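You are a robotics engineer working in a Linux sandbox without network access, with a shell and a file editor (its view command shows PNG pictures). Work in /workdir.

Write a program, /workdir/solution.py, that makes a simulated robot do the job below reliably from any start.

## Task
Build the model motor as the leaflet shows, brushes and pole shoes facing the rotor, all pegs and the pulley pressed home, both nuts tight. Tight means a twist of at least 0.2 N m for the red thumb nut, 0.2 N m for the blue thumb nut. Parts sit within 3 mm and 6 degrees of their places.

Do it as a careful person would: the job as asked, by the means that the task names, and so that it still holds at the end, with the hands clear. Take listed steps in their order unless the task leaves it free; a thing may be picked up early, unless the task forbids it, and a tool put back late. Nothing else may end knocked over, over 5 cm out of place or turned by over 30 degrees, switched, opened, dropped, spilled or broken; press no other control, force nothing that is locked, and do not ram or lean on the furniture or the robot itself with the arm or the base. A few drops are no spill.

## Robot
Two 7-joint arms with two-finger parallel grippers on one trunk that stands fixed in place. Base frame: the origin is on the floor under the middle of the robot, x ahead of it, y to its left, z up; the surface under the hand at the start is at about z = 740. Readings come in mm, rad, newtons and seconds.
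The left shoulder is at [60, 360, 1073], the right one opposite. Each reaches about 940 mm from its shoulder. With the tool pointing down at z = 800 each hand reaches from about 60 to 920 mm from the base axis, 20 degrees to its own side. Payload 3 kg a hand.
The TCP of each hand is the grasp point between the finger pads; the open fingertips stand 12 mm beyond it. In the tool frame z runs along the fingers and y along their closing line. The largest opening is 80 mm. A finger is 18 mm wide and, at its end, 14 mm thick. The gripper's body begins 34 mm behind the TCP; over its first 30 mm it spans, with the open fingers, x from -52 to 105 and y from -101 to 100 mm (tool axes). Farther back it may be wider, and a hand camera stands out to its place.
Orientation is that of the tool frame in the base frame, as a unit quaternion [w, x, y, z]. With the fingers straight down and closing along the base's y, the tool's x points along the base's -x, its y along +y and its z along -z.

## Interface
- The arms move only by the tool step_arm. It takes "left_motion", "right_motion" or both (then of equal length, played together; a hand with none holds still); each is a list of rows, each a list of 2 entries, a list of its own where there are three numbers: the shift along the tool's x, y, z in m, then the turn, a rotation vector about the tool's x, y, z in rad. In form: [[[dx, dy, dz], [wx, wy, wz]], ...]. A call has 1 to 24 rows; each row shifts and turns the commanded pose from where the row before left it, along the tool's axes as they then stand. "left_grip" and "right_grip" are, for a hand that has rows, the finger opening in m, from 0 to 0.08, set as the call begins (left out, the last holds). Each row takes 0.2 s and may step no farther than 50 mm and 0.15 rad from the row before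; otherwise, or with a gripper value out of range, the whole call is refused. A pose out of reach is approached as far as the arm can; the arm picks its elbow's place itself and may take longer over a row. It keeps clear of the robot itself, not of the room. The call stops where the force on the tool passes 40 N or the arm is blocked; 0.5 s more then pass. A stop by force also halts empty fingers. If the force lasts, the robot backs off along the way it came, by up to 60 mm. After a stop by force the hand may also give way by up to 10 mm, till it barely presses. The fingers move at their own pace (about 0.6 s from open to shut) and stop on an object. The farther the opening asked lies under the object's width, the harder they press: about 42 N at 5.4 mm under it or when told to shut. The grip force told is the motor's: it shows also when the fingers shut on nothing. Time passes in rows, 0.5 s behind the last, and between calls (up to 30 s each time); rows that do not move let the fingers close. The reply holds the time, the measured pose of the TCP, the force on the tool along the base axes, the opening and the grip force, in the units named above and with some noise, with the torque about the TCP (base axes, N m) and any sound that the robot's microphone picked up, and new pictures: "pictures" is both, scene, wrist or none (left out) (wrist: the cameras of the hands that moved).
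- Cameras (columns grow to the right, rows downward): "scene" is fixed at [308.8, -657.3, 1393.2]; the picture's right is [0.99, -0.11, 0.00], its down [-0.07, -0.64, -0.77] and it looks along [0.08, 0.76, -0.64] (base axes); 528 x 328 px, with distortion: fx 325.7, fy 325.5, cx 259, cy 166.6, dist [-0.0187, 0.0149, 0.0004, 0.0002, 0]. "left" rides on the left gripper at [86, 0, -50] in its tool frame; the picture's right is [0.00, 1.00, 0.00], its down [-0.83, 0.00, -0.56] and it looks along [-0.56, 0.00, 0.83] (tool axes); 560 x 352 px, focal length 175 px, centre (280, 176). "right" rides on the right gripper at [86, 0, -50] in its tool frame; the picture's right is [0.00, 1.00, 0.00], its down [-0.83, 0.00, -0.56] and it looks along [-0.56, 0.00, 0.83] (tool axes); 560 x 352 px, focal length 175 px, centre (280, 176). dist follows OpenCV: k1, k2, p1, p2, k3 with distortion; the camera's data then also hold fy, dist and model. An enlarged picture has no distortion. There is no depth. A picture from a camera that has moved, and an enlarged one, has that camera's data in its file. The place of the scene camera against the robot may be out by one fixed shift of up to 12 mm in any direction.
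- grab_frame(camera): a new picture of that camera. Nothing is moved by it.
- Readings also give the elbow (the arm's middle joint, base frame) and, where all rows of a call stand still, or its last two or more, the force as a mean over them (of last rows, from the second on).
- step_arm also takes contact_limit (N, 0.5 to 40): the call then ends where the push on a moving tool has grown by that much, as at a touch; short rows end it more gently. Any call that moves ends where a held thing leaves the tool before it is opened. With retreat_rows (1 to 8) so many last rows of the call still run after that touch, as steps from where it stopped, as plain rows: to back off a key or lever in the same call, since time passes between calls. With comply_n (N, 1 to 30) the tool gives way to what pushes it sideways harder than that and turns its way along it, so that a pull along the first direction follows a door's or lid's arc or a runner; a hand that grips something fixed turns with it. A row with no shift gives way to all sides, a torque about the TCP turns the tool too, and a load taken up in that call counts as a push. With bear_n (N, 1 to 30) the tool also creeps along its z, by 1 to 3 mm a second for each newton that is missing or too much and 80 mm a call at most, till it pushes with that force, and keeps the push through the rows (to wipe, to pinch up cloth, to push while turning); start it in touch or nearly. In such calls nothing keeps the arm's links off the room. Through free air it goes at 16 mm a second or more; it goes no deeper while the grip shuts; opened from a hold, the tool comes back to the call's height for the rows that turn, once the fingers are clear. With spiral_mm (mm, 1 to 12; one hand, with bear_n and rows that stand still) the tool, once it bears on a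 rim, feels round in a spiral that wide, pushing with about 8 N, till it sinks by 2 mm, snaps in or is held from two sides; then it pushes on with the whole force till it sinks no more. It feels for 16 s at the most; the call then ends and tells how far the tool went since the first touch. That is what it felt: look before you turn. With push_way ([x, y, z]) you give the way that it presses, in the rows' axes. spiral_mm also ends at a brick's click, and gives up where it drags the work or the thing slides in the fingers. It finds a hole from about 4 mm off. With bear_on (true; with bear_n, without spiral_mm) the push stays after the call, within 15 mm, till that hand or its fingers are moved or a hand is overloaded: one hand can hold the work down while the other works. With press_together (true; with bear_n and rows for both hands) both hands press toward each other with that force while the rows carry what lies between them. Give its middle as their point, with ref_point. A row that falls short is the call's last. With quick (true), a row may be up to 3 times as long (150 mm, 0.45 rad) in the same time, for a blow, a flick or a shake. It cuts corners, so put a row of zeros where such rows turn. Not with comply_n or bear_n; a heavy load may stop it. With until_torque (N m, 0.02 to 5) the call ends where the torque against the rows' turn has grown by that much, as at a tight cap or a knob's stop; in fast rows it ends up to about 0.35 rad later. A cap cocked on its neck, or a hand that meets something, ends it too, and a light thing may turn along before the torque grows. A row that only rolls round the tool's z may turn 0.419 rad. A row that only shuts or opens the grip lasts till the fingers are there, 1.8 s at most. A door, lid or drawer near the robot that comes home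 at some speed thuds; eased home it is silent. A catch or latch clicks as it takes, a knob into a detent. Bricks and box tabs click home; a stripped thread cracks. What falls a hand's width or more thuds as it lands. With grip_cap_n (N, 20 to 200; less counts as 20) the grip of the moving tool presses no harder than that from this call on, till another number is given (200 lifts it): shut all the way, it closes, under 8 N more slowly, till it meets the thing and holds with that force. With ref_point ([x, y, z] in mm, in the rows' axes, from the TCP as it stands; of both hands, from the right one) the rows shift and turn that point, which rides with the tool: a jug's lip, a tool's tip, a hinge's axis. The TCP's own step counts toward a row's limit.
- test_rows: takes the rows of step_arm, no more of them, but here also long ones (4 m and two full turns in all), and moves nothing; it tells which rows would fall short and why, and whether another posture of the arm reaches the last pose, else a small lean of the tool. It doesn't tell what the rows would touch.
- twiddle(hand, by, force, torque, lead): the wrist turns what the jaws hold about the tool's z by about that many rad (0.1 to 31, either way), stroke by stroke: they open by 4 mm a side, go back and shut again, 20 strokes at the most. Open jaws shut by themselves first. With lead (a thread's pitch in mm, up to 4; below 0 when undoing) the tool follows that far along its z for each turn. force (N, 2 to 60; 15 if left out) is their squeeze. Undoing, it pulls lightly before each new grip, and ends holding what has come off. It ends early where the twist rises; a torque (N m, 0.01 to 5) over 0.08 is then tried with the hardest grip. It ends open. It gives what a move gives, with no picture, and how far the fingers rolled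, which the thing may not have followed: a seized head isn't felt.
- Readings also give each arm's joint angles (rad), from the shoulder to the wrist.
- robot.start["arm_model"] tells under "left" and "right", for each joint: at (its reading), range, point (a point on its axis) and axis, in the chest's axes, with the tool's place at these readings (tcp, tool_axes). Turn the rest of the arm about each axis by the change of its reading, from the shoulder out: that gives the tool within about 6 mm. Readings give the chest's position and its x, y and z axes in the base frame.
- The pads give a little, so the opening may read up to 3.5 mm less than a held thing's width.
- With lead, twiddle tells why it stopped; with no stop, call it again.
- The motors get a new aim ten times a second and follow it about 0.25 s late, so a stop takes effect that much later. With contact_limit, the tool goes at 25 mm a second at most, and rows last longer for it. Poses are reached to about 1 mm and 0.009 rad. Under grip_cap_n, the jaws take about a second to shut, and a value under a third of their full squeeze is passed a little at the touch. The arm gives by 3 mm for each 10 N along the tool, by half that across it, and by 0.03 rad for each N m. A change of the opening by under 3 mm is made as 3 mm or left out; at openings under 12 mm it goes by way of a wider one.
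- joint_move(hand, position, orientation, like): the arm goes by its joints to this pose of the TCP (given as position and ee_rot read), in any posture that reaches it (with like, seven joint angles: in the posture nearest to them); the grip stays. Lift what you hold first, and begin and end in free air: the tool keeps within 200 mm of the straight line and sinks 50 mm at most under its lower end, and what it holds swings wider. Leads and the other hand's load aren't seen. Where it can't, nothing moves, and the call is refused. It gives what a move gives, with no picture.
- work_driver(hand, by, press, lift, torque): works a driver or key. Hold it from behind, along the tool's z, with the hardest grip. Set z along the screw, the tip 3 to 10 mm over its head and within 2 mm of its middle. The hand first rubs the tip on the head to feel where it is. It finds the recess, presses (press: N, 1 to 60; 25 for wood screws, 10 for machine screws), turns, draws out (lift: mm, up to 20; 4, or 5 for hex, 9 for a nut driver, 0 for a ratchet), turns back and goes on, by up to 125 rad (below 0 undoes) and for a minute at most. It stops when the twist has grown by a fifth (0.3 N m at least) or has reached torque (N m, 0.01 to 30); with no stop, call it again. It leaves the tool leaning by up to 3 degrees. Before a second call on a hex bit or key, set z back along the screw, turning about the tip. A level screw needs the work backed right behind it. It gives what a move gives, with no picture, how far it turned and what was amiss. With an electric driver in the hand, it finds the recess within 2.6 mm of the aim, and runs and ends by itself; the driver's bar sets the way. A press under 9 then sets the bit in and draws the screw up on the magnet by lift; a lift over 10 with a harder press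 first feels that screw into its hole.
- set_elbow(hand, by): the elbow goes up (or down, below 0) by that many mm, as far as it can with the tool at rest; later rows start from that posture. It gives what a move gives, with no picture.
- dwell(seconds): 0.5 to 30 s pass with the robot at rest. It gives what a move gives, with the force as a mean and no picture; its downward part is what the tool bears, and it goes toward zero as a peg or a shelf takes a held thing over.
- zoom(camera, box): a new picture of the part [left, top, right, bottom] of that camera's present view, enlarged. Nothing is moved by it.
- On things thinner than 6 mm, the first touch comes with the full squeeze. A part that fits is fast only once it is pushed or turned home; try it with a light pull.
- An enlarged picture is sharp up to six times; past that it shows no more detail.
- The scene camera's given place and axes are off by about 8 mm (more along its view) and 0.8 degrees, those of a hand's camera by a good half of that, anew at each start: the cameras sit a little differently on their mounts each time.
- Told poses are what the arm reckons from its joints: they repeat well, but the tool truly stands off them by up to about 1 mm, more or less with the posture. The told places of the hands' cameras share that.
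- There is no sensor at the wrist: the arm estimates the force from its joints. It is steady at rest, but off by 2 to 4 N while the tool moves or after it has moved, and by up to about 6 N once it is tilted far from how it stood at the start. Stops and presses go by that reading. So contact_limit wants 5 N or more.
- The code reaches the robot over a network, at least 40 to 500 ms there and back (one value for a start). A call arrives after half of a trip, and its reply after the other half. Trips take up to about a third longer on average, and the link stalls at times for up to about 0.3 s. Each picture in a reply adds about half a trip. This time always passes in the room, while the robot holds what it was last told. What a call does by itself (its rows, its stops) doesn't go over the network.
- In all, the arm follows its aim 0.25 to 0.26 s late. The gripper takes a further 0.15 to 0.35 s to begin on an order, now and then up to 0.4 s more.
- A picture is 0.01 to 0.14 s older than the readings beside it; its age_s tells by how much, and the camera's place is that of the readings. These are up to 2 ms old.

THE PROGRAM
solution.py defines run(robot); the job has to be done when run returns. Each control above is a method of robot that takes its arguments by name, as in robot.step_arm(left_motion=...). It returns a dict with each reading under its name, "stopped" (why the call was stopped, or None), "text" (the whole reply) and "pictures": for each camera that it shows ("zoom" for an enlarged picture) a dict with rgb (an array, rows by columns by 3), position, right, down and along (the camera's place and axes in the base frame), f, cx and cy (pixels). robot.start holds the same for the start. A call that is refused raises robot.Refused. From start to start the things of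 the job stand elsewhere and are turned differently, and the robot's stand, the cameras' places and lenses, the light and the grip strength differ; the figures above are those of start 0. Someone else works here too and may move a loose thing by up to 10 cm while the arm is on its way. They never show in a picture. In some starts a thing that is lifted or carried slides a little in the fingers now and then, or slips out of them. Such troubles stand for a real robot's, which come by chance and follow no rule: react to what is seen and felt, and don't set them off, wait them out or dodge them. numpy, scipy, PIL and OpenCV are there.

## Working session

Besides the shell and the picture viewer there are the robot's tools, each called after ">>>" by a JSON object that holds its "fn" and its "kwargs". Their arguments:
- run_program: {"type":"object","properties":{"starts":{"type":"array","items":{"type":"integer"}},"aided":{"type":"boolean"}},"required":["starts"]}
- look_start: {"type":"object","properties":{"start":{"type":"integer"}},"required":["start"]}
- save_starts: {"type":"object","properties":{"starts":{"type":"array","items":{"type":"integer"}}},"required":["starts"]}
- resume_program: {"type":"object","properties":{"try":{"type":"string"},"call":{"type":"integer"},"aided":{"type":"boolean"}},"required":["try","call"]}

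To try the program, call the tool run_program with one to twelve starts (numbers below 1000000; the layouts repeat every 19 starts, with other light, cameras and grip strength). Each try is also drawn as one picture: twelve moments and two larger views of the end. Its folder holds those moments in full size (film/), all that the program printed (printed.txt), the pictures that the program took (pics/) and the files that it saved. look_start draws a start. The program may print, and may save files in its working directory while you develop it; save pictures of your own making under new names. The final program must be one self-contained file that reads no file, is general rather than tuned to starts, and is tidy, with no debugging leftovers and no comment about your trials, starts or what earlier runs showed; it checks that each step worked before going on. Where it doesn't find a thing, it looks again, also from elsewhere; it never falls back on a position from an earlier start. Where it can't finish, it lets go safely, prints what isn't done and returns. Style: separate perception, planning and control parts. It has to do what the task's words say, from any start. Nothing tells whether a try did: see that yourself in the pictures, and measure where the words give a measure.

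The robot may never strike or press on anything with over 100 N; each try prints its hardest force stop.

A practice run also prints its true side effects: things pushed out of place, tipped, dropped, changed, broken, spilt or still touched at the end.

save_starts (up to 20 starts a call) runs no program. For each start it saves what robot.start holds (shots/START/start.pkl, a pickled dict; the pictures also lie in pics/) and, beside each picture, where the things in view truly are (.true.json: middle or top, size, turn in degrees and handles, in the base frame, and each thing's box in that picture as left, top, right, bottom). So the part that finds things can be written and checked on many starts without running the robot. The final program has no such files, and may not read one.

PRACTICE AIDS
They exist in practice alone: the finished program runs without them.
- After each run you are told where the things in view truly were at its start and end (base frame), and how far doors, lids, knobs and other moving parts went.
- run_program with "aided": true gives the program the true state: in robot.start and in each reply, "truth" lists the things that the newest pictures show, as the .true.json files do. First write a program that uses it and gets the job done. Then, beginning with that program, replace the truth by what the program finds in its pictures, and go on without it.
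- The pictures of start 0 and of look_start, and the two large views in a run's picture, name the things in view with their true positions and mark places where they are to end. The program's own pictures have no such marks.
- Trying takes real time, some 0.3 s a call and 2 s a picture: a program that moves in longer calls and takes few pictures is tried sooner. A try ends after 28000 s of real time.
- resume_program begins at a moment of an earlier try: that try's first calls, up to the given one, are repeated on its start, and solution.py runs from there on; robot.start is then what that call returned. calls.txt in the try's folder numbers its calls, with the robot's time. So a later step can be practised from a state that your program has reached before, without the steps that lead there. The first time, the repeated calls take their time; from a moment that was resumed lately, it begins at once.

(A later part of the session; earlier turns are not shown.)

View /workdir/tmp/a.png

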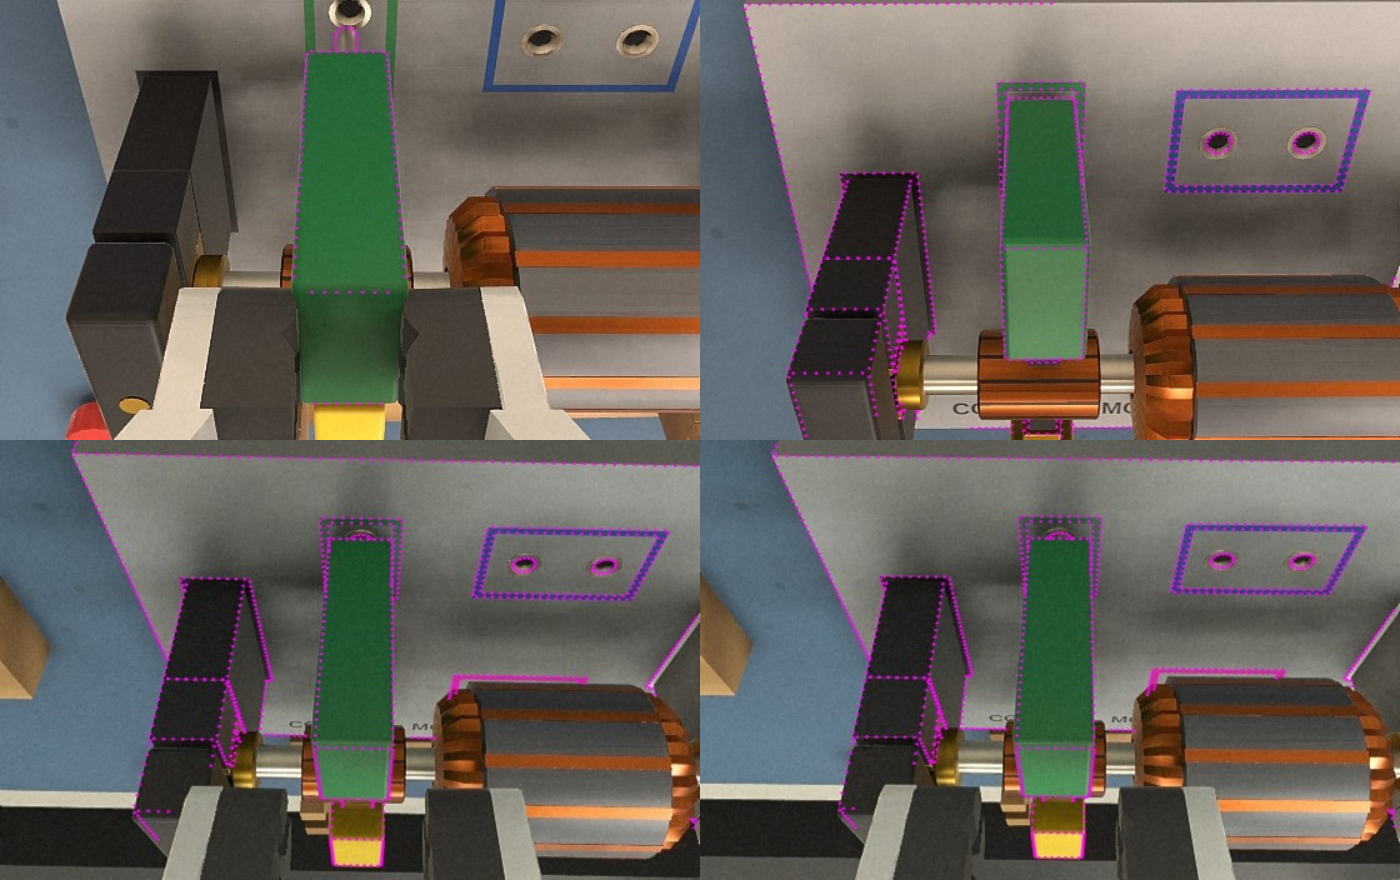

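```bash
cd /workdir; wc -l src/*; cat dev/cfg.txt; cat src/j_fitter.py
```

```text
   233 src/a_geometry.py
   304 src/b_kit.py
   216 src/c_vision.py
   366 src/d_search.py
    89 src/e_kinematics.py
   653 src/f_planner.py
   177 src/g_arm.py
   116 src/h_mover.py
   357 src/i_lookout.py
   286 src/j_fitter.py
   170 src/k_job.py
  2967 total
dict(attempts=6,hook='h2.py',p=.25,q=.3)


# ======================================================================================
# Control: picking parts up, passing them on and bringing them home
# ======================================================================================

TOUCH = 7.0
HOVER = 6.0
PITCH = 1.0
NUT_GRIP = 15.5
TIGHTENING = 0.35
TIGHT = 0.23


class Fitter:
    """The skills that handle one part."""

    def __init__(self, scene, mover, lookout):
        self.scene, self.mover, self.planner, self.lookout = scene, mover, mover.planner, lookout

    def close_on(self, arm, part, grasp, slack=0.0):
        """Shuts the jaws and checks by their width that they have the part."""
        arm.set_opening(0)
        if not -4.5 < arm.width - grasp.width < 1.5 + slack:
            arm.set_opening(max(grasp.opening, arm.width + JAW_PLAY))
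            arm.glide(arm.aim @ shift(z=-45), stride=15)
            return False
        tool = inverse(part.frame) @ arm.tool
        tool = tool @ shift(y=(inverse(tool) @ grasp.tool)[1, 3])
        arm.load = Load(part, Grasp(tool, grasp.width, grasp.contact, grasp.cost), arm.width)
        return True

    def let_go(self, arm, back=45.0):
        opening, arm.load = arm.load.grasp.opening, None
        arm.set_opening(opening)
        arm.glide(arm.aim @ shift(z=-15), arm.aim @ shift(z=-back), stride=12)

    @staticmethod
    def lose_sight_of(thing, why):
        thing.forget()
        return Trouble(f"the {thing.name} {why}")

    def approach(self, part, stop, opening):
        """Brings a hand to 40 mm short of a grasp, looking at the part twice on the way."""
        arm, views, in_part = self.mover.take_turn(stop.side), [], inverse(part.frame) @ stop.tool
        self.mover.travel(arm, stop.tool @ shift(z=-85), stop.joints, opening)
        if not self.lookout.close_look(arm, part, views):
            raise self.lose_sight_of(part, "is not where it was seen")
        self.mover.expect_free(arm, arm.glide(part.frame @ in_part @ shift(z=-40), stride=20))
        if not self.lookout.close_look(arm, part, views):
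            raise self.lose_sight_of(part, "has moved")
        return arm

    @staticmethod
    def reach_in(arm, tool, opening=None):
        """Feels its way to a grasp; draws back and gives False if something is in the way."""
        start = arm.aim
        arm.glide(tool @ shift(z=-16), tool, stride=5, opening=opening, contact_limit=TOUCH)
        if gap(arm.tool, tool)[0] > 3:
            arm.glide(start, stride=15)
            return False
        return True

    def grip(self, part, stop):
        grasp, skew = stop.grasp, inverse(part.frame) @ stop.frame
        slack = gap(skew, np.eye(4))[1] / 4
        arm = self.approach(part, stop, grasp.opening + slack)
        part.frame = part.frame @ skew
        tool = part.frame @ grasp.tool
        tool = shift(z=max(TABLE + 1.2 - lowest_points(hand_boxes(grasp.opening), tool).min(), 0)) @ tool
        if not self.reach_in(arm, tool) or not self.close_on(arm, part, grasp, slack):
            self.planner.shun(arm.side, tool)
            raise self.lose_sight_of(part, "could not be gripped as planned")
        return arm

    def pick(self, part, stop):
        arm = self.grip(part, stop)
        start = arm.aim
        if arm.glide(shift(z=12) @ start, stride=4, contact_limit=16)["stopped"]:
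            arm.glide(start, stride=4, contact_limit=16)
            self.let_go(arm)
            raise self.lose_sight_of(part, "is caught on something")
        self.mover.expect_free(arm, arm.glide(shift(z=45) @ start, stride=10))
        self.lookout.check_load(arm)
        return arm

    def drag(self, part, stop, end):
        """Slides a part over the table under the fingertips."""
        change = end @ inverse(stop.tool)
        arm = self.approach(part, stop, stop.grasp.width)
        tool = part.frame @ stop.grasp.tool
        arm.glide(shift(z=8) @ tool, shift(z=-4) @ tool, stride=4, contact_limit=TOUCH)
        arm.bear(-UP, 10, 2)
        arm.glide(change @ arm.aim, stride=6, bear_n=10, push_way=arm.own_way(-UP))
        arm.glide(shift(z=50) @ arm.aim, stride=15)
        part.frame = change @ part.frame
        if not self.lookout.close_look(arm, part, []):
            part.forget()

    def hand_over(self, giver, giving, taking):
        part, taker, grasp, views = giver.load.part, giver.other, taking.grasp, []
        self.mover.travel(giver, giving.tool, giving.joints)
        if self.lookout.check_load(giver):
            return giver
        self.mover.travel(taker, part.frame @ grasp.tool @ shift(z=-70), taking.joints, grasp.opening)
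        offset = np.eye(4)
        for back in (35, 0):
            held = part.frame
            part.frame = offset @ held
            if not self.lookout.close_look(taker, part, views, (1.5, 1.5, 1.5, 0.7, 0.7, 0.7)):
                taker.glide(taker.aim @ shift(z=-40), stride=20)
                raise Trouble(f"the {taker.side} hand does not see the {part.name}")
            seen, offset = part.frame, part.frame @ inverse(held)
            taker.glide(seen @ grasp.tool @ shift(z=-back), stride=5, contact_limit=TOUCH)
        part.frame = seen
        if gap(taker.tool, seen @ grasp.tool)[0] > 3:
            taker.glide(taker.aim @ shift(z=-60), stride=15)
            raise Trouble(f"the {taker.side} hand could not reach the {part.name}")
        if not self.close_on(taker, part, grasp):
            raise Trouble(f"the {taker.side} hand did not grip the {part.name}")
        self.let_go(giver, 60)
        self.lookout.check_load(taker)
        return taker

    def lay_down(self, arm, righted=False):
        """Lays the held part on a free spot."""
        part = arm.load.part
        stop = self.planner.laying(part, arm.side, arm.load.grasp, righted)
        if stop is None:
            raise Trouble(f"there is no place for the {part.name}")
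        self.mover.take_turn(arm.side)
        self.mover.travel(arm, shift(z=70) @ stop.tool, stop.joints)
        self.set_down(arm, stop.tool)
        if not self.lookout.close_look(arm, part, []):
            part.forget()

    def set_down(self, arm, tool=None):
        """Lowers the held part till it touches, at the tool pose or else straight below, and lets go."""
        tool = shift(z=TABLE - arm.load.part.corners[:, 2].min()) @ arm.aim if tool is None else tool
        if not arm.glide(shift(z=15) @ tool, stride=5, contact_limit=TOUCH)["stopped"]:
            arm.glide(shift(z=-3) @ tool, stride=2.5, contact_limit=TOUCH)
        self.let_go(arm)

    @contextlib.contextmanager
    def braced_for(self, part):
        """Has the other hand hold the motor while a part is pushed on sideways."""
        if not part.goes_on_sideways:
            yield
            return
        stop, post = self.planner.bracing(), self.scene.parts[0]
        arm = self.mover.arms[stop.side]
        self.mover.travel(arm, stop.tool @ shift(z=-50), stop.joints, stop.grasp.opening)
        if not self.lookout.check_motor(arm, post, []) or not self.reach_in(arm, self.planner.bracing().tool):
            raise Trouble("the motor cannot be held")
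        try:
            arm.set_opening(0)
            if abs(arm.width - stop.grasp.width) > 4:
                raise Trouble("the motor was not gripped")
            yield
        finally:
            arm.set_opening(stop.grasp.opening + 6)
            arm.glide(arm.aim @ shift(z=-60), stride=15)

    def bring_home(self, arm, stop):
        """Brings the held part onto its seat and lets go. False if things have shifted and it needs a new plan."""
        part, scene, views = arm.load.part, self.scene, []
        twin = inverse(scene.seat_of(part)) @ stop.frame

        def tool_at(out):
            return scene.seat_of(part) @ pose(-out * part.way) @ twin @ arm.load.grasp.tool

        def all_in_place():
            if self.lookout.check_load(arm):
                return False
            if self.lookout.check_motor(arm, part, views):
                return True
            arm.glide(shift(z=40) @ arm.aim, stride=15)
            raise Displaced("the motor is not where it was seen")

        hover, part.fast = part.travel + HOVER, False
        self.mover.take_turn(arm.side)
        self.mover.travel(arm, shift(z=40) @ tool_at(hover), stop.joints)
        if not all_in_place():
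            return False
        with self.braced_for(part):
            arm.glide(shift(z=38) @ tool_at(hover), tool_at(hover), stride=5, contact_limit=TOUCH)
            if not all_in_place():
                return False
            self.enter(arm, tool_at(hover - 2), tool_at(0))
            if not part.fast:
                self.finish(arm, tool_at(0))
            self.let_go(arm, 40)
        return True

    def enter(self, arm, start, home):
        """Starts a part into its seat, feeling round for it if it stands on the rim."""
        part = arm.load.part
        way = self.scene.seat_of(part)[:3, :3] @ part.way
        pressed = part.fit == "pressed"

        def on_the_rim():
            entered = part.travel - (home[:3, 3] - arm.tool[:3, 3]) @ way
            return not part.fast and entered < part.bite

        arm.glide(start, pose((7 - part.travel) * way) @ home, stride=2, contact_limit=14 if pressed else TOUCH)
        if on_the_rim() and part.fit == "screwed":
            arm.bear(way, 5)
        if on_the_rim():
            arm.bear(way, 15 if pressed else 8, spiral_mm=2 if part.goes_on_sideways else 4)
        if on_the_rim() and not arm.glide(start, stride=2, contact_limit=TOUCH + 2)["stopped"]:
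            arm.glide(shift(z=30) @ start, stride=6)
            raise Trouble(f"the {part.name} does not go in")

    def finish(self, arm, home):
        """Takes a part that has entered the rest of the way, as its fit asks."""
        part = arm.load.part
        way = self.scene.seat_of(part)[:3, :3] @ part.way
        home = pose(((home[:3, 3] - arm.aim[:3, 3]) @ way) * way) @ arm.aim
        if part.fit == "loose":
            arm.glide(pose(3 * way) @ home, stride=2.5, contact_limit=TOUCH + 2)
        elif part.fit == "pressed":
            self.press(arm, home, way)
        else:
            self.screw(arm, home, way)

    @staticmethod
    def press(arm, home, way):
        """Presses ever harder till the part snaps home; the arm's own spring turns overshoot into force."""
        part = arm.load.part
        for overshoot, stride in ((7, 1.5), (11, 1.5), (15, 1.5), (17, 4), (20, 6)):
            arm.glide(pose(overshoot * way) @ home, stride=stride)
            if part.fast:
                break
        else:
            part.presses += 1
            part.fast = part.presses >= 3
        arm.glide(pose(((arm.tool[:3, 3] - home[:3, 3]) @ way) * way) @ home, stride=3)

    def screw(self, arm, home, way):
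        """Runs a nut down its stud till it bears the twist, keeping the fingertips well over the bridge."""
        part = arm.load.part
        foot = home[:3, 3] + ((self.scene.seat_of(part)[:3, 3] - home[:3, 3]) @ way) * way

        def go_to(height):
            arm.glide(pose(foot - height * way, arm.tool[:3, :3]), stride=1.5, contact_limit=TOUCH)

        arm.bear(way, 5)
        if (foot - arm.tool[:3, 3]) @ way < NUT_GRIP + 2:
            arm.set_opening(arm.load.grasp.opening)
            go_to(NUT_GRIP + 4)
        for lead, force in [(PITCH, 15)] + 4 * [(0.01, 28)]:
            reply = arm.call("twiddle", hand=arm.side, by=31, force=force, torque=TIGHTENING, lead=lead)
            arm.aim = arm.tool
            if arm.width < arm.load.width / 2:
                self.let_go(arm)
                raise self.lose_sight_of(part, "has come off its stud")
            go_to(NUT_GRIP)
            part.fast = self.twist_borne(arm, way) > (TIGHT if "twist" in reply["text"] else TIGHT + 0.08)
            if part.fast:
                return
            go_to(NUT_GRIP + 1)

    @staticmethod
    def twist_borne(arm, way):
        """Grips a nut hard, turns it a little further, lets go, and gives the twist with which it resisted."""
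        def twist_after(degrees):
            arm.glide(arm.aim @ turn("z", degrees))
            return -arm.moment @ way

        arm.set_opening(0)
        loaded = [twist_after(degrees) for degrees in (3, 2, 2)]
        arm.set_opening(arm.load.grasp.opening)
        return np.median(loaded) - np.mean([twist_after(0) for _ in range(3)])

    def finish_again(self, part):
        """Takes hold of a part that is not yet home on its seat, and finishes it."""
        out = self.scene.standing_out(part)
        part.frame = self.scene.seat_of(part) @ pose(-out * part.way)
        stop = self.planner.regripping(part)
        if stop is None:
            raise Trouble(f"no hand can get at the {part.name}")
        arm = self.grip(part, stop)
        with self.braced_for(part):
            self.finish(arm, self.scene.seat_of(part) @ stop.grasp.tool)
            self.let_go(arm, 40)
        return arm
```

```bash
cd /workdir; cat src/k_job.py
```

```text
# ======================================================================================
# The job
# ======================================================================================

ATTEMPTS = 8
HOME = {"loose": 1.5, "screwed": 1.5, "pressed": 2.5}
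SKEWS = (-10, -5, 5, 10)


class Job:
    """Mounts the parts in the order of the leaflet."""

    def __init__(self, robot):
        self.scene = Scene()
        self.mover = Mover(robot, self.scene)
        self.planner = self.mover.planner
        self.lookout = Lookout(self.scene, self.mover)
        self.fitter = Fitter(self.scene, self.mover, self.lookout)

    def loaded_arm(self):
        return next((arm for arm in self.mover.arms.values() if arm.load), None)

    def put_aside(self, part, depth=3):
        """Lays a part elsewhere or, if no hand can take it where it lies, does something about that."""
        planner, fitter = self.planner, self.fitter
        other = planner.blocker(part, False) if depth else None
        if other is None:
            if stop := planner.lifting(part) or planner.lifting(part, SKEWS):
                return fitter.lay_down(fitter.pick(part, stop))
            if drag := planner.dragging(part):
                return fitter.drag(part, *drag)
            other = depth and (planner.hindrance(part, planner.lifting) or planner.hindrance(part, planner.dragging))
        if not other:
            self.lookout.reconsider(part)
            raise Trouble(f"no hand can take the {part.name}")
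        return self.put_aside(other, depth - 1)

    def get_ready(self, part=None):
        """Empties the hands of anything but the part, and makes sure of the base's place."""
        self.lookout.locate(self.scene.base)
        arm = self.loaded_arm()
        if arm and arm.load.part is not part:
            self.fitter.lay_down(arm)

    def clear_ground(self):
        """Moves the parts that the growing motor would shut in."""
        for part in self.scene.parts:
            for _ in range(6):
                try:
                    self.get_ready()
                    if part.last_seen is not None:
                        self.lookout.locate(part)
                    if part.frame is None or not self.planner.gets_shut_in(part):
                        break
                    self.put_aside(part)
                except Trouble as trouble:
                    print(trouble)

    def fetch(self, part):
        """Clears the way for a part, rights it if need be, and picks it up."""
        planner, fitter = self.planner, self.fitter
        for _ in range(5):
            self.lookout.locate(part)
            if other := planner.blocker(part):
                self.put_aside(other)
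            elif stop := planner.picking(part):
                return fitter.pick(part, stop)
            elif other := planner.hindrance(part, planner.picking):
                self.put_aside(other)
            elif stop := planner.righting(part):
                fitter.lay_down(fitter.pick(part, stop), righted=True)
            else:
                self.put_aside(part)
        raise Trouble(f"the way for the {part.name} is not clear")

    def deliver(self, arm):
        """Brings a held part home, by way of the other hand if need be."""
        part = arm.load.part
        for _ in range(7):
            if arm.load.in_doubt:
                break
            stop = self.planner.placing(part, arm.side, arm.load.grasp)
            stops = None if stop else self.planner.handover(part, arm.side, arm.load.grasp)
            if stop:
                if self.fitter.bring_home(arm, stop):
                    return arm
            elif stops:
                arm = self.fitter.hand_over(arm, *stops)
            else:
                break
        self.fitter.lay_down(arm)
        raise Trouble(f"the {part.name} has to be taken afresh")

    def attempt(self, part):
        """One go at a part from whatever state it is in. True if it is home."""
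        self.get_ready(part)
        arm = self.loaded_arm()
        if arm is None:
            self.lookout.locate(part)
        if arm is None and self.scene.standing_out(part) is not None:
            arm = self.fitter.finish_again(part)
        else:
            arm = self.deliver(arm or self.fetch(part))
        proud = self.lookout.check_seating(arm, part)
        if proud is None and self.scene.standing_out(part) is not None:
            part.forget()
        if proud is None:
            raise Trouble(f"the {part.name} is not on its seat")
        return proud < HOME[part.fit] and (part.fast or part.fit == "loose")

    def mount(self, part):
        self.planner.shunned.clear()
        for _ in range(ATTEMPTS):
            try:
                part.mounted = self.attempt(part)
            except Displaced as trouble:
                print(trouble)
                self.scene.forget_motor()
            except Trouble as trouble:
                print(trouble)
            if part.mounted:
                return True
        return False

    def go_over(self, part):
        """Looks again at a part that was home, and counts it as not mounted if it has risen since."""
        part.mounted = False
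        for _ in range(3):
            try:
                self.get_ready()
                part.mounted = part.fast = self.lookout.is_flush(part)
                return
            except Trouble as trouble:
                print(trouble)

    def build(self):
        self.lookout.first_survey()
        self.clear_ground()
        while part := next((part for part in self.scene.parts if not part.mounted), None):
            if not self.mount(part):
                return
            for other in part.levers:
                self.go_over(other)

    def wind_up(self):
        """Leaves nothing in the hands, and takes them clear of the work."""
        for arm in self.mover.arms.values():
            for step in (self.fitter.lay_down, self.fitter.set_down):
                with contextlib.suppress(Trouble):
                    if arm.load:
                        step(arm)
        for arm in self.mover.arms.values():
            with contextlib.suppress(Trouble):
                self.mover.park(arm)

    def run(self):
        try:
            self.build()
        except Trouble as trouble:
            print(trouble)
        finally:
            self.wind_up()
            left_over = [part.name for part in self.scene.parts if not part.mounted]
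            print("not done: " + ", ".join(left_over) if left_over else "the motor is built")


def run(robot):
    Job(robot).run()
```

```bash
cd /workdir; cat src/a_geometry.py src/b_kit.py
```

```text
"""Builds the model motor of the leaflet with two arms.

The file has five parts: geometry, the kit's shapes, perception, planning and control;
the job's steps follow at the end. Lengths are in mm, angles in rad unless named degrees.
Poses are 4 x 4 matrices; a_b or a "in" b means the pose of a in the frame of b.
"""
import collections
import contextlib
import functools
import itertools
import operator
from dataclasses import dataclass, field

import cv2
import numpy as np
from scipy.spatial import ConvexHull, KDTree
from scipy.spatial.transform import Rotation

# ======================================================================================
# Geometry
# ======================================================================================

X, Y, Z = np.eye(3)
UP = Z
first = operator.itemgetter(0)


def pose(position=(0, 0, 0), rotation=None):
    out = np.eye(4)
    out[:3, 3] = position
    if rotation is not None:
        out[:3, :3] = rotation
    return out


def shift(x=0.0, y=0.0, z=0.0):
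    return pose((x, y, z))


def rotation_of(vector):
    return cv2.Rodrigues(np.asarray(vector, float))[0]


def vector_of(rotation):
    return Rotation.from_matrix(rotation).as_rotvec()


def turn(axis, degrees):
    return pose(rotation=rotation_of(np.eye(3)["xyz".index(axis)] * np.radians(degrees)))


def twist(six):
    """The pose made of a shift (first three) and a rotation vector (last three)."""
    return pose(six[:3], rotation_of(six[3:]))


def inverse(frame):
    return pose(-frame[:3, :3].T @ frame[:3, 3], frame[:3, :3].T)


def carry(frame, points):
    return np.asarray(points, float) @ frame[:3, :3].T + frame[:3, 3]


def unit(vectors):
    vectors = np.asarray(vectors, float)
    return vectors / np.maximum(np.linalg.norm(vectors, axis=-1, keepdims=True), 1e-12)


def frame_from(position, y_axis, z_axis):
    z_axis = unit(z_axis)
    x_axis = unit(np.cross(y_axis, z_axis))
    return pose(position, np.column_stack([x_axis, np.cross(z_axis, x_axis), z_axis]))


def upright(axis):
    """A turn that makes the axis point up."""
    return inverse(frame_from((0, 0, 0), Y if abs(axis[1]) < 0.9 else X, axis))


def gap(a, b):
    """Distance (mm) and angle (degrees) between two poses."""
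    cosine = (np.sum(a[:3, :3] * b[:3, :3]) - 1) / 2
    return np.linalg.norm(a[:3, 3] - b[:3, 3]), np.degrees(np.arccos(np.clip(cosine, -1, 1)))


def between(a, b, share):
    swing = vector_of(a[:3, :3].T @ b[:3, :3])
    return pose(a[:3, 3] + share * (b[:3, 3] - a[:3, 3]), a[:3, :3] @ rotation_of(share * swing))


class Solid:
    """A convex body of one colour, kept as corners, planes and edges."""

    def __init__(self, corners, colour, outline=True):
        self.corners = np.asarray(corners, float)
        self.colour = colour
        self.outline = outline
        hull = ConvexHull(self.corners)
        self.planes, face = np.unique(np.round(hull.equations, 5) + 0.0, axis=0, return_inverse=True)
        self.triangles = self.corners[hull.simplices]
        self.triangle_normals = hull.equations[:, :3]
        self.edges = []
        for i, k in itertools.product(range(len(face)), range(3)):
            j = hull.neighbors[i, k]
            if i < j and face[i] != face[j]:
                ends = self.corners[np.delete(hull.simplices[i], k)]
                self.edges.append((*ends, hull.equations[i, :3], hull.equations[j, :3]))

    def depth(self, points):
        """How far the points lie outside (negative: inside)."""
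        return (points @ self.planes[:, :3].T + self.planes[:, 3]).max(axis=-1)

    def blocks(self, points, eye):
        """Whether the solid lies between each point and the eye."""
        start = points @ self.planes[:, :3].T + self.planes[:, 3] + 0.15
        slope = (eye - points) @ self.planes[:, :3].T
        cross = -start / np.where(np.abs(slope) < 1e-9, 1e-9, slope)
        enter = np.where(slope < 0, cross, 0.0).max(axis=1)
        leave = np.where(slope >= 0, cross, 1.0).min(axis=1)
        return np.maximum(enter, 0.0) < np.minimum(leave, 1.0)


def box(xs, ys, zs, colour, outline=True):
    return Solid(list(itertools.product(xs, ys, zs)), colour, outline)


def lathe(profile, colour, at=np.eye(4), sides=24):
    """A convex body turned about z from (radius, z) pairs."""
    angles = np.arange(sides) * 2 * np.pi / sides
    corners = [(r * np.cos(a), r * np.sin(a), z) for r, z in profile for a in angles]
    return Solid(carry(at, corners), colour)


def circle(centre, radius, facing=1, at=np.eye(4), sides=16):
    """The strokes of a circle drawn on a face that looks along +z or -z."""
    angles = np.arange(sides + 1) * 2 * np.pi / sides
    radius /= np.cos(np.pi / sides)
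    points = carry(at, centre + radius * np.column_stack([np.cos(angles), np.sin(angles), 0 * angles]))
    return [(a, b, facing * at[:3, 2]) for a, b in zip(points, points[1:])]


def rectangle(centre, half_x, half_y):
    points = [np.add(centre, (i * half_x, j * half_y, 0)) for i, j in ((1, 1), (-1, 1), (-1, -1), (1, -1), (1, 1))]
    return [(a, b, UP) for a, b in zip(points, points[1:])]


class Shape:
    """Solids and strokes drawn on them, sampled along the edges and over the surface."""

    CREASE = np.cos(np.radians(40))

    def __init__(self, solids, strokes=(), spacing=1.5):
        self.solids, self.strokes = solids, strokes
        self.colours = list(dict.fromkeys(solid.colour for solid in solids))
        self.corners = np.vstack([solid.corners for solid in solids])
        self.middle = (self.corners.min(axis=0) + self.corners.max(axis=0)) / 2
        self.radius = np.linalg.norm(self.corners - self.middle, axis=1).max()
        self._sample_edges(strokes, spacing)
        self._sample_surface(2 * spacing)

    def _sample_edges(self, strokes, spacing):
        edges = [(*edge, edge[2] @ edge[3] < self.CREASE, 1 + self.colours.index(solid.colour))
                 for solid in self.solids if solid.outline for edge in solid.edges]
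        edges += [(a, b, normal, normal, True, 0) for a, b, normal in strokes]
        rows = []
        for a, b, one, other, sharp, group in edges:
            length = np.linalg.norm(b - a)
            count = max(1, round(length / spacing))
            for k in range(count):
                rows.append([*(a + (k + 0.5) / count * (b - a)), *unit(b - a), *one, *other, sharp,
                             min(length / count / spacing, 1.0), group])
        rows = np.array(rows)
        bare = [self.depth(rows[:, :3] + 0.3 * unit(rows[:, k:k + 3] + 0.3 * rows[:, j:j + 3])) > 0.02
                for k, j in ((6, 9), (9, 6))]
        rows = rows[bare[0] & bare[1]]
        self.edge_points, self.edge_tangents = rows[:, 0:3], rows[:, 3:6]
        self.edge_faces = rows[:, 6:12].reshape(-1, 2, 3)
        self.edge_sharp, self.edge_weights, self.edge_groups = rows[:, 12] > 0, rows[:, 13], rows[:, 14].astype(int)

    def _sample_surface(self, spacing):
        random = np.random.default_rng(0)
        points, normals, colours = [], [], []
        for solid in self.solids:
            a, b, c = solid.triangles.transpose(1, 0, 2)
            areas = np.linalg.norm(np.cross(b - a, c - a), axis=1) / 2
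            count = int(areas.sum() / spacing ** 2) + 1
            picks = np.searchsorted(np.cumsum(areas), (np.arange(count) + 0.5) * areas.sum() / count)
            points.append(np.einsum("nk,nkd->nd", random.dirichlet((1, 1, 1), count), solid.triangles[picks]))
            normals.append(solid.triangle_normals[picks])
            colours += [solid.colour] * count
        points, normals = np.vstack(points), np.vstack(normals)
        outside = self.depth(points + 0.3 * normals) > 0.05
        self.skin_points, self.skin_normals = points[outside], normals[outside]
        self.skin_colours = np.array(colours)[outside]
        self.centre = self.skin_points.mean(axis=0)
        self.cloud = np.vstack([self.skin_points, self.edge_points[self.edge_sharp][::2]])

    def stable_ups(self):
        """The axes that can point up while the shape lies still on a level top."""
        ups = []
        for *normal, offset in np.unique(np.round(ConvexHull(self.corners).equations, 3), axis=0):
            foot = carry(upright(normal), self.corners[self.corners @ normal + offset > -0.3] - self.centre)[:, :2]
            if -ConvexHull(foot, qhull_options="QJ").equations[:, 2].max() > 0.2 * -(self.centre @ normal + offset):
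                ups.append(-unit(normal))
        return ups

    def depth(self, points):
        return np.min([solid.depth(points) for solid in self.solids], axis=0)

    def blocks(self, points, eye):
        return np.any([solid.blocks(points, eye) for solid in self.solids], axis=0)

    def edges_seen_from(self, eye):
        """Indices of the creases and contours that show from a point in the shape's frame."""
        front = np.einsum("nkd,nd->nk", self.edge_faces, eye - self.edge_points) > 0
        index = np.flatnonzero(np.where(self.edge_sharp, front.any(axis=1), front[:, 0] != front[:, 1]))
        return index[~self.blocks(self.edge_points[index], eye)]

    def skin_seen_from(self, eye):
        facing = np.sum(self.skin_normals * unit(eye - self.skin_points), axis=1)
        index = np.flatnonzero(facing > 0.25)
        return index[~self.blocks(self.skin_points[index], eye)]


def joined(pieces):
    """One shape from (shape, pose, whether its edges count) triples."""
    solids = [Solid(carry(at, solid.corners), solid.colour, solid.outline and drawn)
              for shape, at, drawn in pieces for solid in shape.solids]
    strokes = [(carry(at, a), carry(at, b), at[:3, :3] @ normal)
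               for shape, at, drawn in pieces if drawn for a, b, normal in shape.strokes]
    return Shape(solids, strokes, spacing=2.0)


# ======================================================================================
# The kit. Every part is described as it stands in the finished motor: z up, x along the
# rotor towards the pulley, the origin in the middle of the face that it sits on.
# ======================================================================================

TABLE = 740.0
BASE_HEIGHT = 22.0
AXIS_HEIGHT = 35.9
HOLDER_HEIGHT = 20.0
LEAFLET_PANEL = 100.5
ALONG_X = turn("y", 90)


def peg(x, y, length):
    return lathe([(2, 0), (2, 1.6 - length), (0.8, -length)], "metal", shift(x, y), sides=12)


def post_shape(colour):
    solids = [box((-7, 7), (-24, 24), (0, 27), colour), box((-7, 7), (-8.3, 8.3), (27, 31.3), "brass")]
    strokes = [(np.array([x, y, 27.0]), np.array([x, 8.3 * np.sign(y), 27]), unit([x, 0, 0]))
               for x in (-7, 7) for y in (-24, 24)]
    cheek = [(4.5, 31.3), (8.3, 31.3), (8.3, 41), (6.6, 41), (4.5, 38.4)]
    for side in (-1, 1):
        solids += [box((-7, 7), (8.3 * side, 24 * side), (27, 41), colour), peg(0, 15 * side, 14),
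                   Solid([(x, y * side, z) for x in (-7, 7) for y, z in cheek], "brass")]
        strokes += circle(np.array([0, 15 * side, 41]), 4.0)
    return Shape(solids, strokes)


def cap_shape(colour):
    return Shape([box((-6.7, 6.7), (-23.7, 23.7), (0.3, 14.7), colour), peg(0, -15, 10), peg(0, 15, 10)])


def brush_shape(colour):
    return Shape([box((-6.75, 6.75), (-12.75, 12.75), (0.25, 47.75), colour), peg(0, -7, 14), peg(0, 7, 14),
                  box((-4, 4), (13, 19), (32, 40), "brass"), box((-3, 3), (19, 23.3), (33, 39), "black")])


def shoe_shape(colour):
    lip = [[(11, 38), (11, 56), (13.5, 56), (13.5, 46)], [(13.5, 46), (13.5, 56), (19, 56), (19, 53.5)]]
    solids = [box((-18, 18), (-11, 11), (0, 56), colour), peg(-9.5, 0, 14), peg(9.5, 0, 14),
              lathe([(7.9, 56), (7.9, 82.5), (6.5, 84)], "iron"),
              lathe([(2.8, 84), (2.8, 102), (2, 103)], "metal", sides=12)]
    solids += [Solid([(x, y, z) for x in (-18, 18) for y, z in piece], colour, outline=False) for piece in lip]
    rim = [(11, 38), (13.5, 46), (19, 53.5), (19, 56), (11, 56)]
    strokes = [(np.array([x, *a]), np.array([x, *b]), unit([x, 0, 0])) for x in (-18, 18) for a, b in zip(rim, rim[1:])]
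    strokes += [(np.array([-18, 19, 56.0]), np.array([18, 19, 56.0]), facing) for facing in (UP, unit([0, 1, -0.5]))]
    return Shape(solids, strokes)


def rotor_shape():
    def drum(profile, colour):
        return lathe(profile, colour, ALONG_X)

    return Shape([drum([(20, -10), (20, 30)], "iron"), drum([(3, -87), (4, -86), (4, 85), (3, 86)], "metal"),
                  drum([(7, -66), (7, -61)], "brass"), drum([(7, 45), (7, 50)], "brass"),
                  drum([(8.8, -50), (8.8, -26)], "copper"),
                  drum([(12, -18), (16.3, -15.3), (18, -13), (18, -10)], "copper"),
                  drum([(18, 30), (18, 33), (16.3, 35.3), (12, 38)], "copper")])


def pulley_shape():
    profiles = [[(17, -8), (17, -6), (13, -2)], [(13, -2), (13, 2)], [(13, 2), (17, 6), (17, 8)]]
    return Shape([lathe(profile, "orange", ALONG_X, sides=32) for profile in profiles],
                 circle(np.array([0, 0, -8.0]), 5.1, -1, ALONG_X))


def coil_shape():
    return Shape([lathe([(18.5, 0), (18.5, 2)], "black", sides=32), lathe([(17, 2), (17, 25)], "copper", sides=32),
                  lathe([(18.5, 25), (18.5, 27)], "black", sides=32)],
                 circle(np.array([0, 0, 27.0]), 8.5) + circle(np.zeros(3), 8.5, -1))


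def bridge_shape():
    holes = [circle(np.array([0, y, z]), 3.8, facing) for y in (-33, 33) for z, facing in ((10, 1), (0, -1))]
    return Shape([box((-12, 12), (-47, 47), (0, 10), "metal")], sum(holes, []))


def nut_shape(colour):
    return Shape([lathe([(12.7, 4), (12.7, 14)], colour, sides=32), lathe([(7, 0), (7, 4)], colour, sides=16)],
                 circle(np.array([0, 0, 14.0]), 3.1) + circle(np.zeros(3), 3.1, -1))


SOCKETS = [(x, y * side, 0.0) for x, y in ((-74, 15), (58, 15), (-38, 26), (-38, 40), (0.5, 33), (19.5, 33))
           for side in (-1, 1)]


# Changes of pose after which the base's outline or its markings look much the same from afar.
BASE_LOOK_ALIKES = [np.eye(4), turn("z", 180), shift(-16) @ turn("z", 180), shift(16) @ turn("z", 180), shift(14), shift(-14)]


def base_shape():
    strokes = [stroke for socket in SOCKETS for stroke in circle(np.array(socket), 2.6)]
    for x, y, half_x, half_y in ((-74, 0, 8.5, 25.5), (58, 0, 8.5, 25.5), (-38, -33, 9, 15), (-38, 33, 9, 15),
                                 (10, -33, 20, 13), (10, 33, 20, 13)):
        strokes += rectangle((x, y, 0), half_x, half_y) + rectangle((x, y, 0), half_x - 1.6, half_y - 1.6)
    return Shape([box((-95, 95), (-65, 65), (-BASE_HEIGHT, 0), "grey")], strokes, spacing=2.5)


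def holder_shape():
    return Shape([box((-56, 56), (-70, 70), (0, HOLDER_HEIGHT), "wood")], spacing=2.5)


def leaflet_foot_shape():
    """The lowest row of the leaflet's pictures on its sloping stand; x points to the stand's back."""
    slope = turn("y", -60)
    lines = [((s, -201), (s, 201)) for s in (13.3, 100.4)] + [((6, -210), (6, 210))]
    lines += [((13.3, y), (100.4, y)) for y in (-210, *LEAFLET_PANEL * np.arange(-2, 3), 210)]
    strokes = [(carry(slope, (*a, 0)), carry(slope, (*b, 0)), slope[:3, 2]) for a, b in lines]
    strip = [(x, y, z) for x, z in ((3, 5.2), (52, 90), (52, 5.2)) for y in (-210, 210)]
    return Shape([Solid(strip, "white", outline=False)], strokes, spacing=4)


def leaflet_shape():
    return Shape([Solid([(x, y, z) for x, z in ((0, 0), (153, 265), (196, 0)) for y in (-210, 210)], "white")], spacing=4)


def rotor_rest_shape():
    """In the frame of the rotor that lies on it."""
    return Shape([box((-85, 90), (-22, 22), (-30, -24), "wood")]
                 + [box((x - 5, x + 5), (side * 4.5, side * 13.5), (-24, 3), "wood") for x in (-74, 58) for side in (-1, 1)],
                 spacing=2.5)


def pulley_rest_shape():
    """In the frame of the pulley that stands on it."""
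    return Shape([box((-24, 24), (-24, 24), (-22, -12), "wood")], spacing=2.5)


HALF_TURN = [np.eye(4), turn("z", 180)]


def round_about(axis, step=15):
    return [turn(axis, degrees) for degrees in range(0, 360, step)]


@dataclass(eq=False)
class Thing:
    """Something on the table, and where it is believed to be.

    rests: the ways it usually lies, as (its axis that points up, height of its lowest point).
    twins: the turns that leave it looking the same. last_seen: where it was before it went missing.
    headings: the range of degrees by which it may be turned on the table.
    """
    name: str
    shape: Shape
    rests: list
    twins: list
    frame: np.ndarray = None
    headings = (0, 360)
    last_seen = None
    mounted = False

    @property
    def body(self):
        return self.shape, self.frame

    @property
    def middle(self):
        return carry(self.frame, self.shape.middle)

    @property
    def corners(self):
        return carry(self.frame, self.shape.corners)

    @property
    def cloud(self):
        return carry(self.frame, self.shape.cloud)

    def forget(self):
        if self.frame is not None:
            self.last_seen, self.frame = self.middle, None

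    def rest_near(self, frame, distance, degrees):
        """A pose within these bounds of the given one in which it lies in a usual way, or None."""
        middle = carry(frame, self.shape.middle)
        for (up, lift), twin, level in itertools.product(self.rests, self.twins, (0, HOLDER_HEIGHT)):
            leaning = (frame @ twin)[:3, :3] @ up
            if leaning[2] > np.cos(np.radians(degrees)):
                resting = pose(middle, rotation_of(np.cross(leaning, UP))) @ pose(-middle) @ frame
                rise = TABLE + level + lift - carry(resting, self.shape.corners)[:, 2].min()
                if abs(rise) < distance:
                    return shift(z=rise) @ resting
        return None

    def stands_still(self, frame):
        """Whether it is turned so that it would stay on a level top."""
        ups = [up for up, _ in self.rests] + self.shape.stable_ups
        return any((frame @ twin)[2, :3] @ up > 0.999 for up in ups for twin in self.twins)

    def lies_at_rest(self):
        return self.rest_near(self.frame, 1.5, 2.2) is not None


@dataclass(eq=False)
class Part(Thing):
    """A part of the motor.

    seat: its pose on the base. travel: how far it slides home along way, once it has entered.
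    bite: how far it must have entered to be past the rim.
    fit: "pressed", "loose" or "screwed". pinches: (point, closing axis, width) where jaws can hold it.
    span: how far apart along y two fingertips can bear on it to turn it on the table.
    levers: the parts that may be lifted while it is pushed on.
    fast: whether it has snapped home or is screwed tight. presses: how often it has borne the hardest push.
    """
    seat: np.ndarray = None
    travel: float = 0.0
    fit: str = "pressed"
    pinches: list = field(default_factory=list)
    way: np.ndarray = field(default_factory=lambda: -Z)
    bite: float = 3.0
    span: float = 0.0
    levers: list = field(default_factory=list)
    fast = False
    presses = 0

    def odd_ups(self):
        """The axes that may point up after a fall, other than the usual ones and without look-alikes."""
        ups = [up for up, _ in self.rests]
        for up in self.shape.stable_ups:
            if all(up @ twin[:3, :3] @ known < 0.99 for twin in self.twins for known in ups):
                ups.append(up)
        return ups[len(self.rests):]

    @property
    def goes_on_sideways(self):
        return self.way[2] == 0

    @property
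    def sits_firmly(self):
        return self.fit == "pressed" and not self.goes_on_sideways


def motor_parts():
    """The parts in the order of the leaflet."""
    flat = [(X, 0), (-X, 0)]

    def post(colour, x):
        pinches = [((0, 0, z), Y, 48) for z in (8, 15, 22, 29, 35)] + [((0, 0, 20.5), Z, 41)]
        pinches += [((0, y, z), X, 14) for y in (-15, 0, 15) for z in (9, 20)] + [((0, 15, 33), X, 14), ((0, -15, 33), X, 14)]
        return Part(f"{colour} post", post_shape(colour), flat[:1], HALF_TURN, None, shift(x), 14, "pressed", pinches)

    def cap(colour, x):
        pinches = [((0, 0, 7.5), Y, 47.5), ((0, 0, 7.5), Z, 14.5)] + [((0, y, 7.5), X, 13.5) for y in (-14, 0, 14)]
        return Part(f"{colour} cap", cap_shape(colour), flat[:1], HALF_TURN, None, shift(x, 0, 41), 10, "pressed", pinches)

    def brush(colour, side):
        pinches = [((0, 0, z), Y, 25.5) for z in (8, 14, 20)] + [((0, 0, z), X, 13.5) for z in (10, 25, 40)]
        seat = shift(-38, 33 * side) @ turn("z", 90 + 90 * side)
        return Part(f"{colour} brush holder", brush_shape(colour), flat, [np.eye(4)], None, seat, 14, "pressed", pinches)

    def shoe(colour, side):
        pinches = [((0, 0, z), X, 36) for z in (10, 22, 34, 46)] + [((0, 0, z), Y, 22) for z in (12, 26)]
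        pinches += [((0, 0, 72), turn("z", degrees)[:3, 0], 15.8) for degrees in (0, 45, 90, 135)]
        rests = [(Y, 0), (unit([0, -1, 0.145]), 0)]
        seat = shift(10, 33 * side) @ turn("z", 90 + 90 * side)
        return Part(f"{colour} pole shoe", shoe_shape(colour), rests, [np.eye(4)], None, seat, 14, "pressed", pinches)

    def coil(name, side):
        twins = [flip @ spin for flip in (np.eye(4), shift(z=27) @ turn("x", 180)) for spin in round_about("z")]
        pinches = [((0, 0, 13.5), Y, 37), ((0, 0, 13.5), Z, 27)]
        return Part(name, coil_shape(), [(Z, 0)], twins, None, shift(10, 33 * side, 56), 28, "loose", pinches)

    def nut(colour, side):
        return Part(f"{colour} nut", nut_shape(colour), [(Z, 0)], round_about("z"), None, shift(10, 33 * side, 94),
                    9, "screwed", [((0, 0, z), Y, 25.5) for z in (9, 7.5)], bite=1.6)

    rotor = Part("rotor", rotor_shape(), [(Z, 10), (Z, 0)], round_about("x"), None, shift(z=AXIS_HEIGHT), 10, "loose",
                 [((10, 0, 0), Y, 40)])
    caps = [cap("black", -74), cap("white", 58)]
    pulley = Part("pulley", pulley_shape(), [(Z, 5), *flat], round_about("x"), None, shift(82, 0, AXIS_HEIGHT), 12,
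                  "pressed", [((0, 0, 0), Y, 34), ((0, 0, 5), X, 16)], -X, bite=4.2, levers=caps)
    twins = [flip @ spin for flip in (np.eye(4), shift(z=10) @ turn("x", 180)) for spin in HALF_TURN]
    bridge = Part("bridge", bridge_shape(), [(Z, 0)], twins, None, shift(10, 0, 84), 19, "loose",
                  [((0, y, z), X, 24) for y in (0, -14, 14, -28, 28, -40, 40, -47, 47) for z in (3.5, 6.5)]
                  + [((0, 0, 5), Z, 10)], span=56)
    return [post("black", -74), post("white", 58), rotor, *caps, pulley,
            brush("yellow", -1), brush("green", 1), shoe("red", -1), shoe("blue", 1),
            coil("first coil", 1), coil("second coil", -1), bridge, nut("red", -1), nut("blue", 1)]


# The hand as boxes (x, y and z ranges) in the tool frame: body, rear block, camera, its rod, wrist.
HAND_BODY = [(-20, 20, -101, 101, -48, -34), (-26, 26, -102, 102, -70, -48), (-32, 32, -102, 102, -150, -70),
             (-52, -20, -17, 17, -82, -45), (70, 108, -17, 17, -84, -46), (25, 75, -8, 8, -104, -66),
             (-46, 46, -46, 46, -215, -105)]
FINGER = [(-9, 9, 0, 15, -7, 12), (-10, 10, 9, 21, -16, -7), (-11, 11, 12, 27.5, -34, -16)]


def finger_boxes(opening):
    half = opening / 2
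    return [(x0, x1, *sorted((side * (half + y0), side * (half + y1))), z0, z1)
            for side in (-1, 1) for x0, x1, y0, y1, z0, z1 in FINGER]


@functools.lru_cache(maxsize=None)
def hand_shape(opening, with_camera=True):
    """The hand at a whole-numbered opening; without the camera it is what that camera sees of it."""
    boxes = np.array(finger_boxes(opening) + (HAND_BODY if with_camera else HAND_BODY[:3]), float)
    if not with_camera:
        boxes += (-1, 1) * 3
    return Shape([box(*b.reshape(3, 2), "hand") for b in boxes], spacing=4)
```

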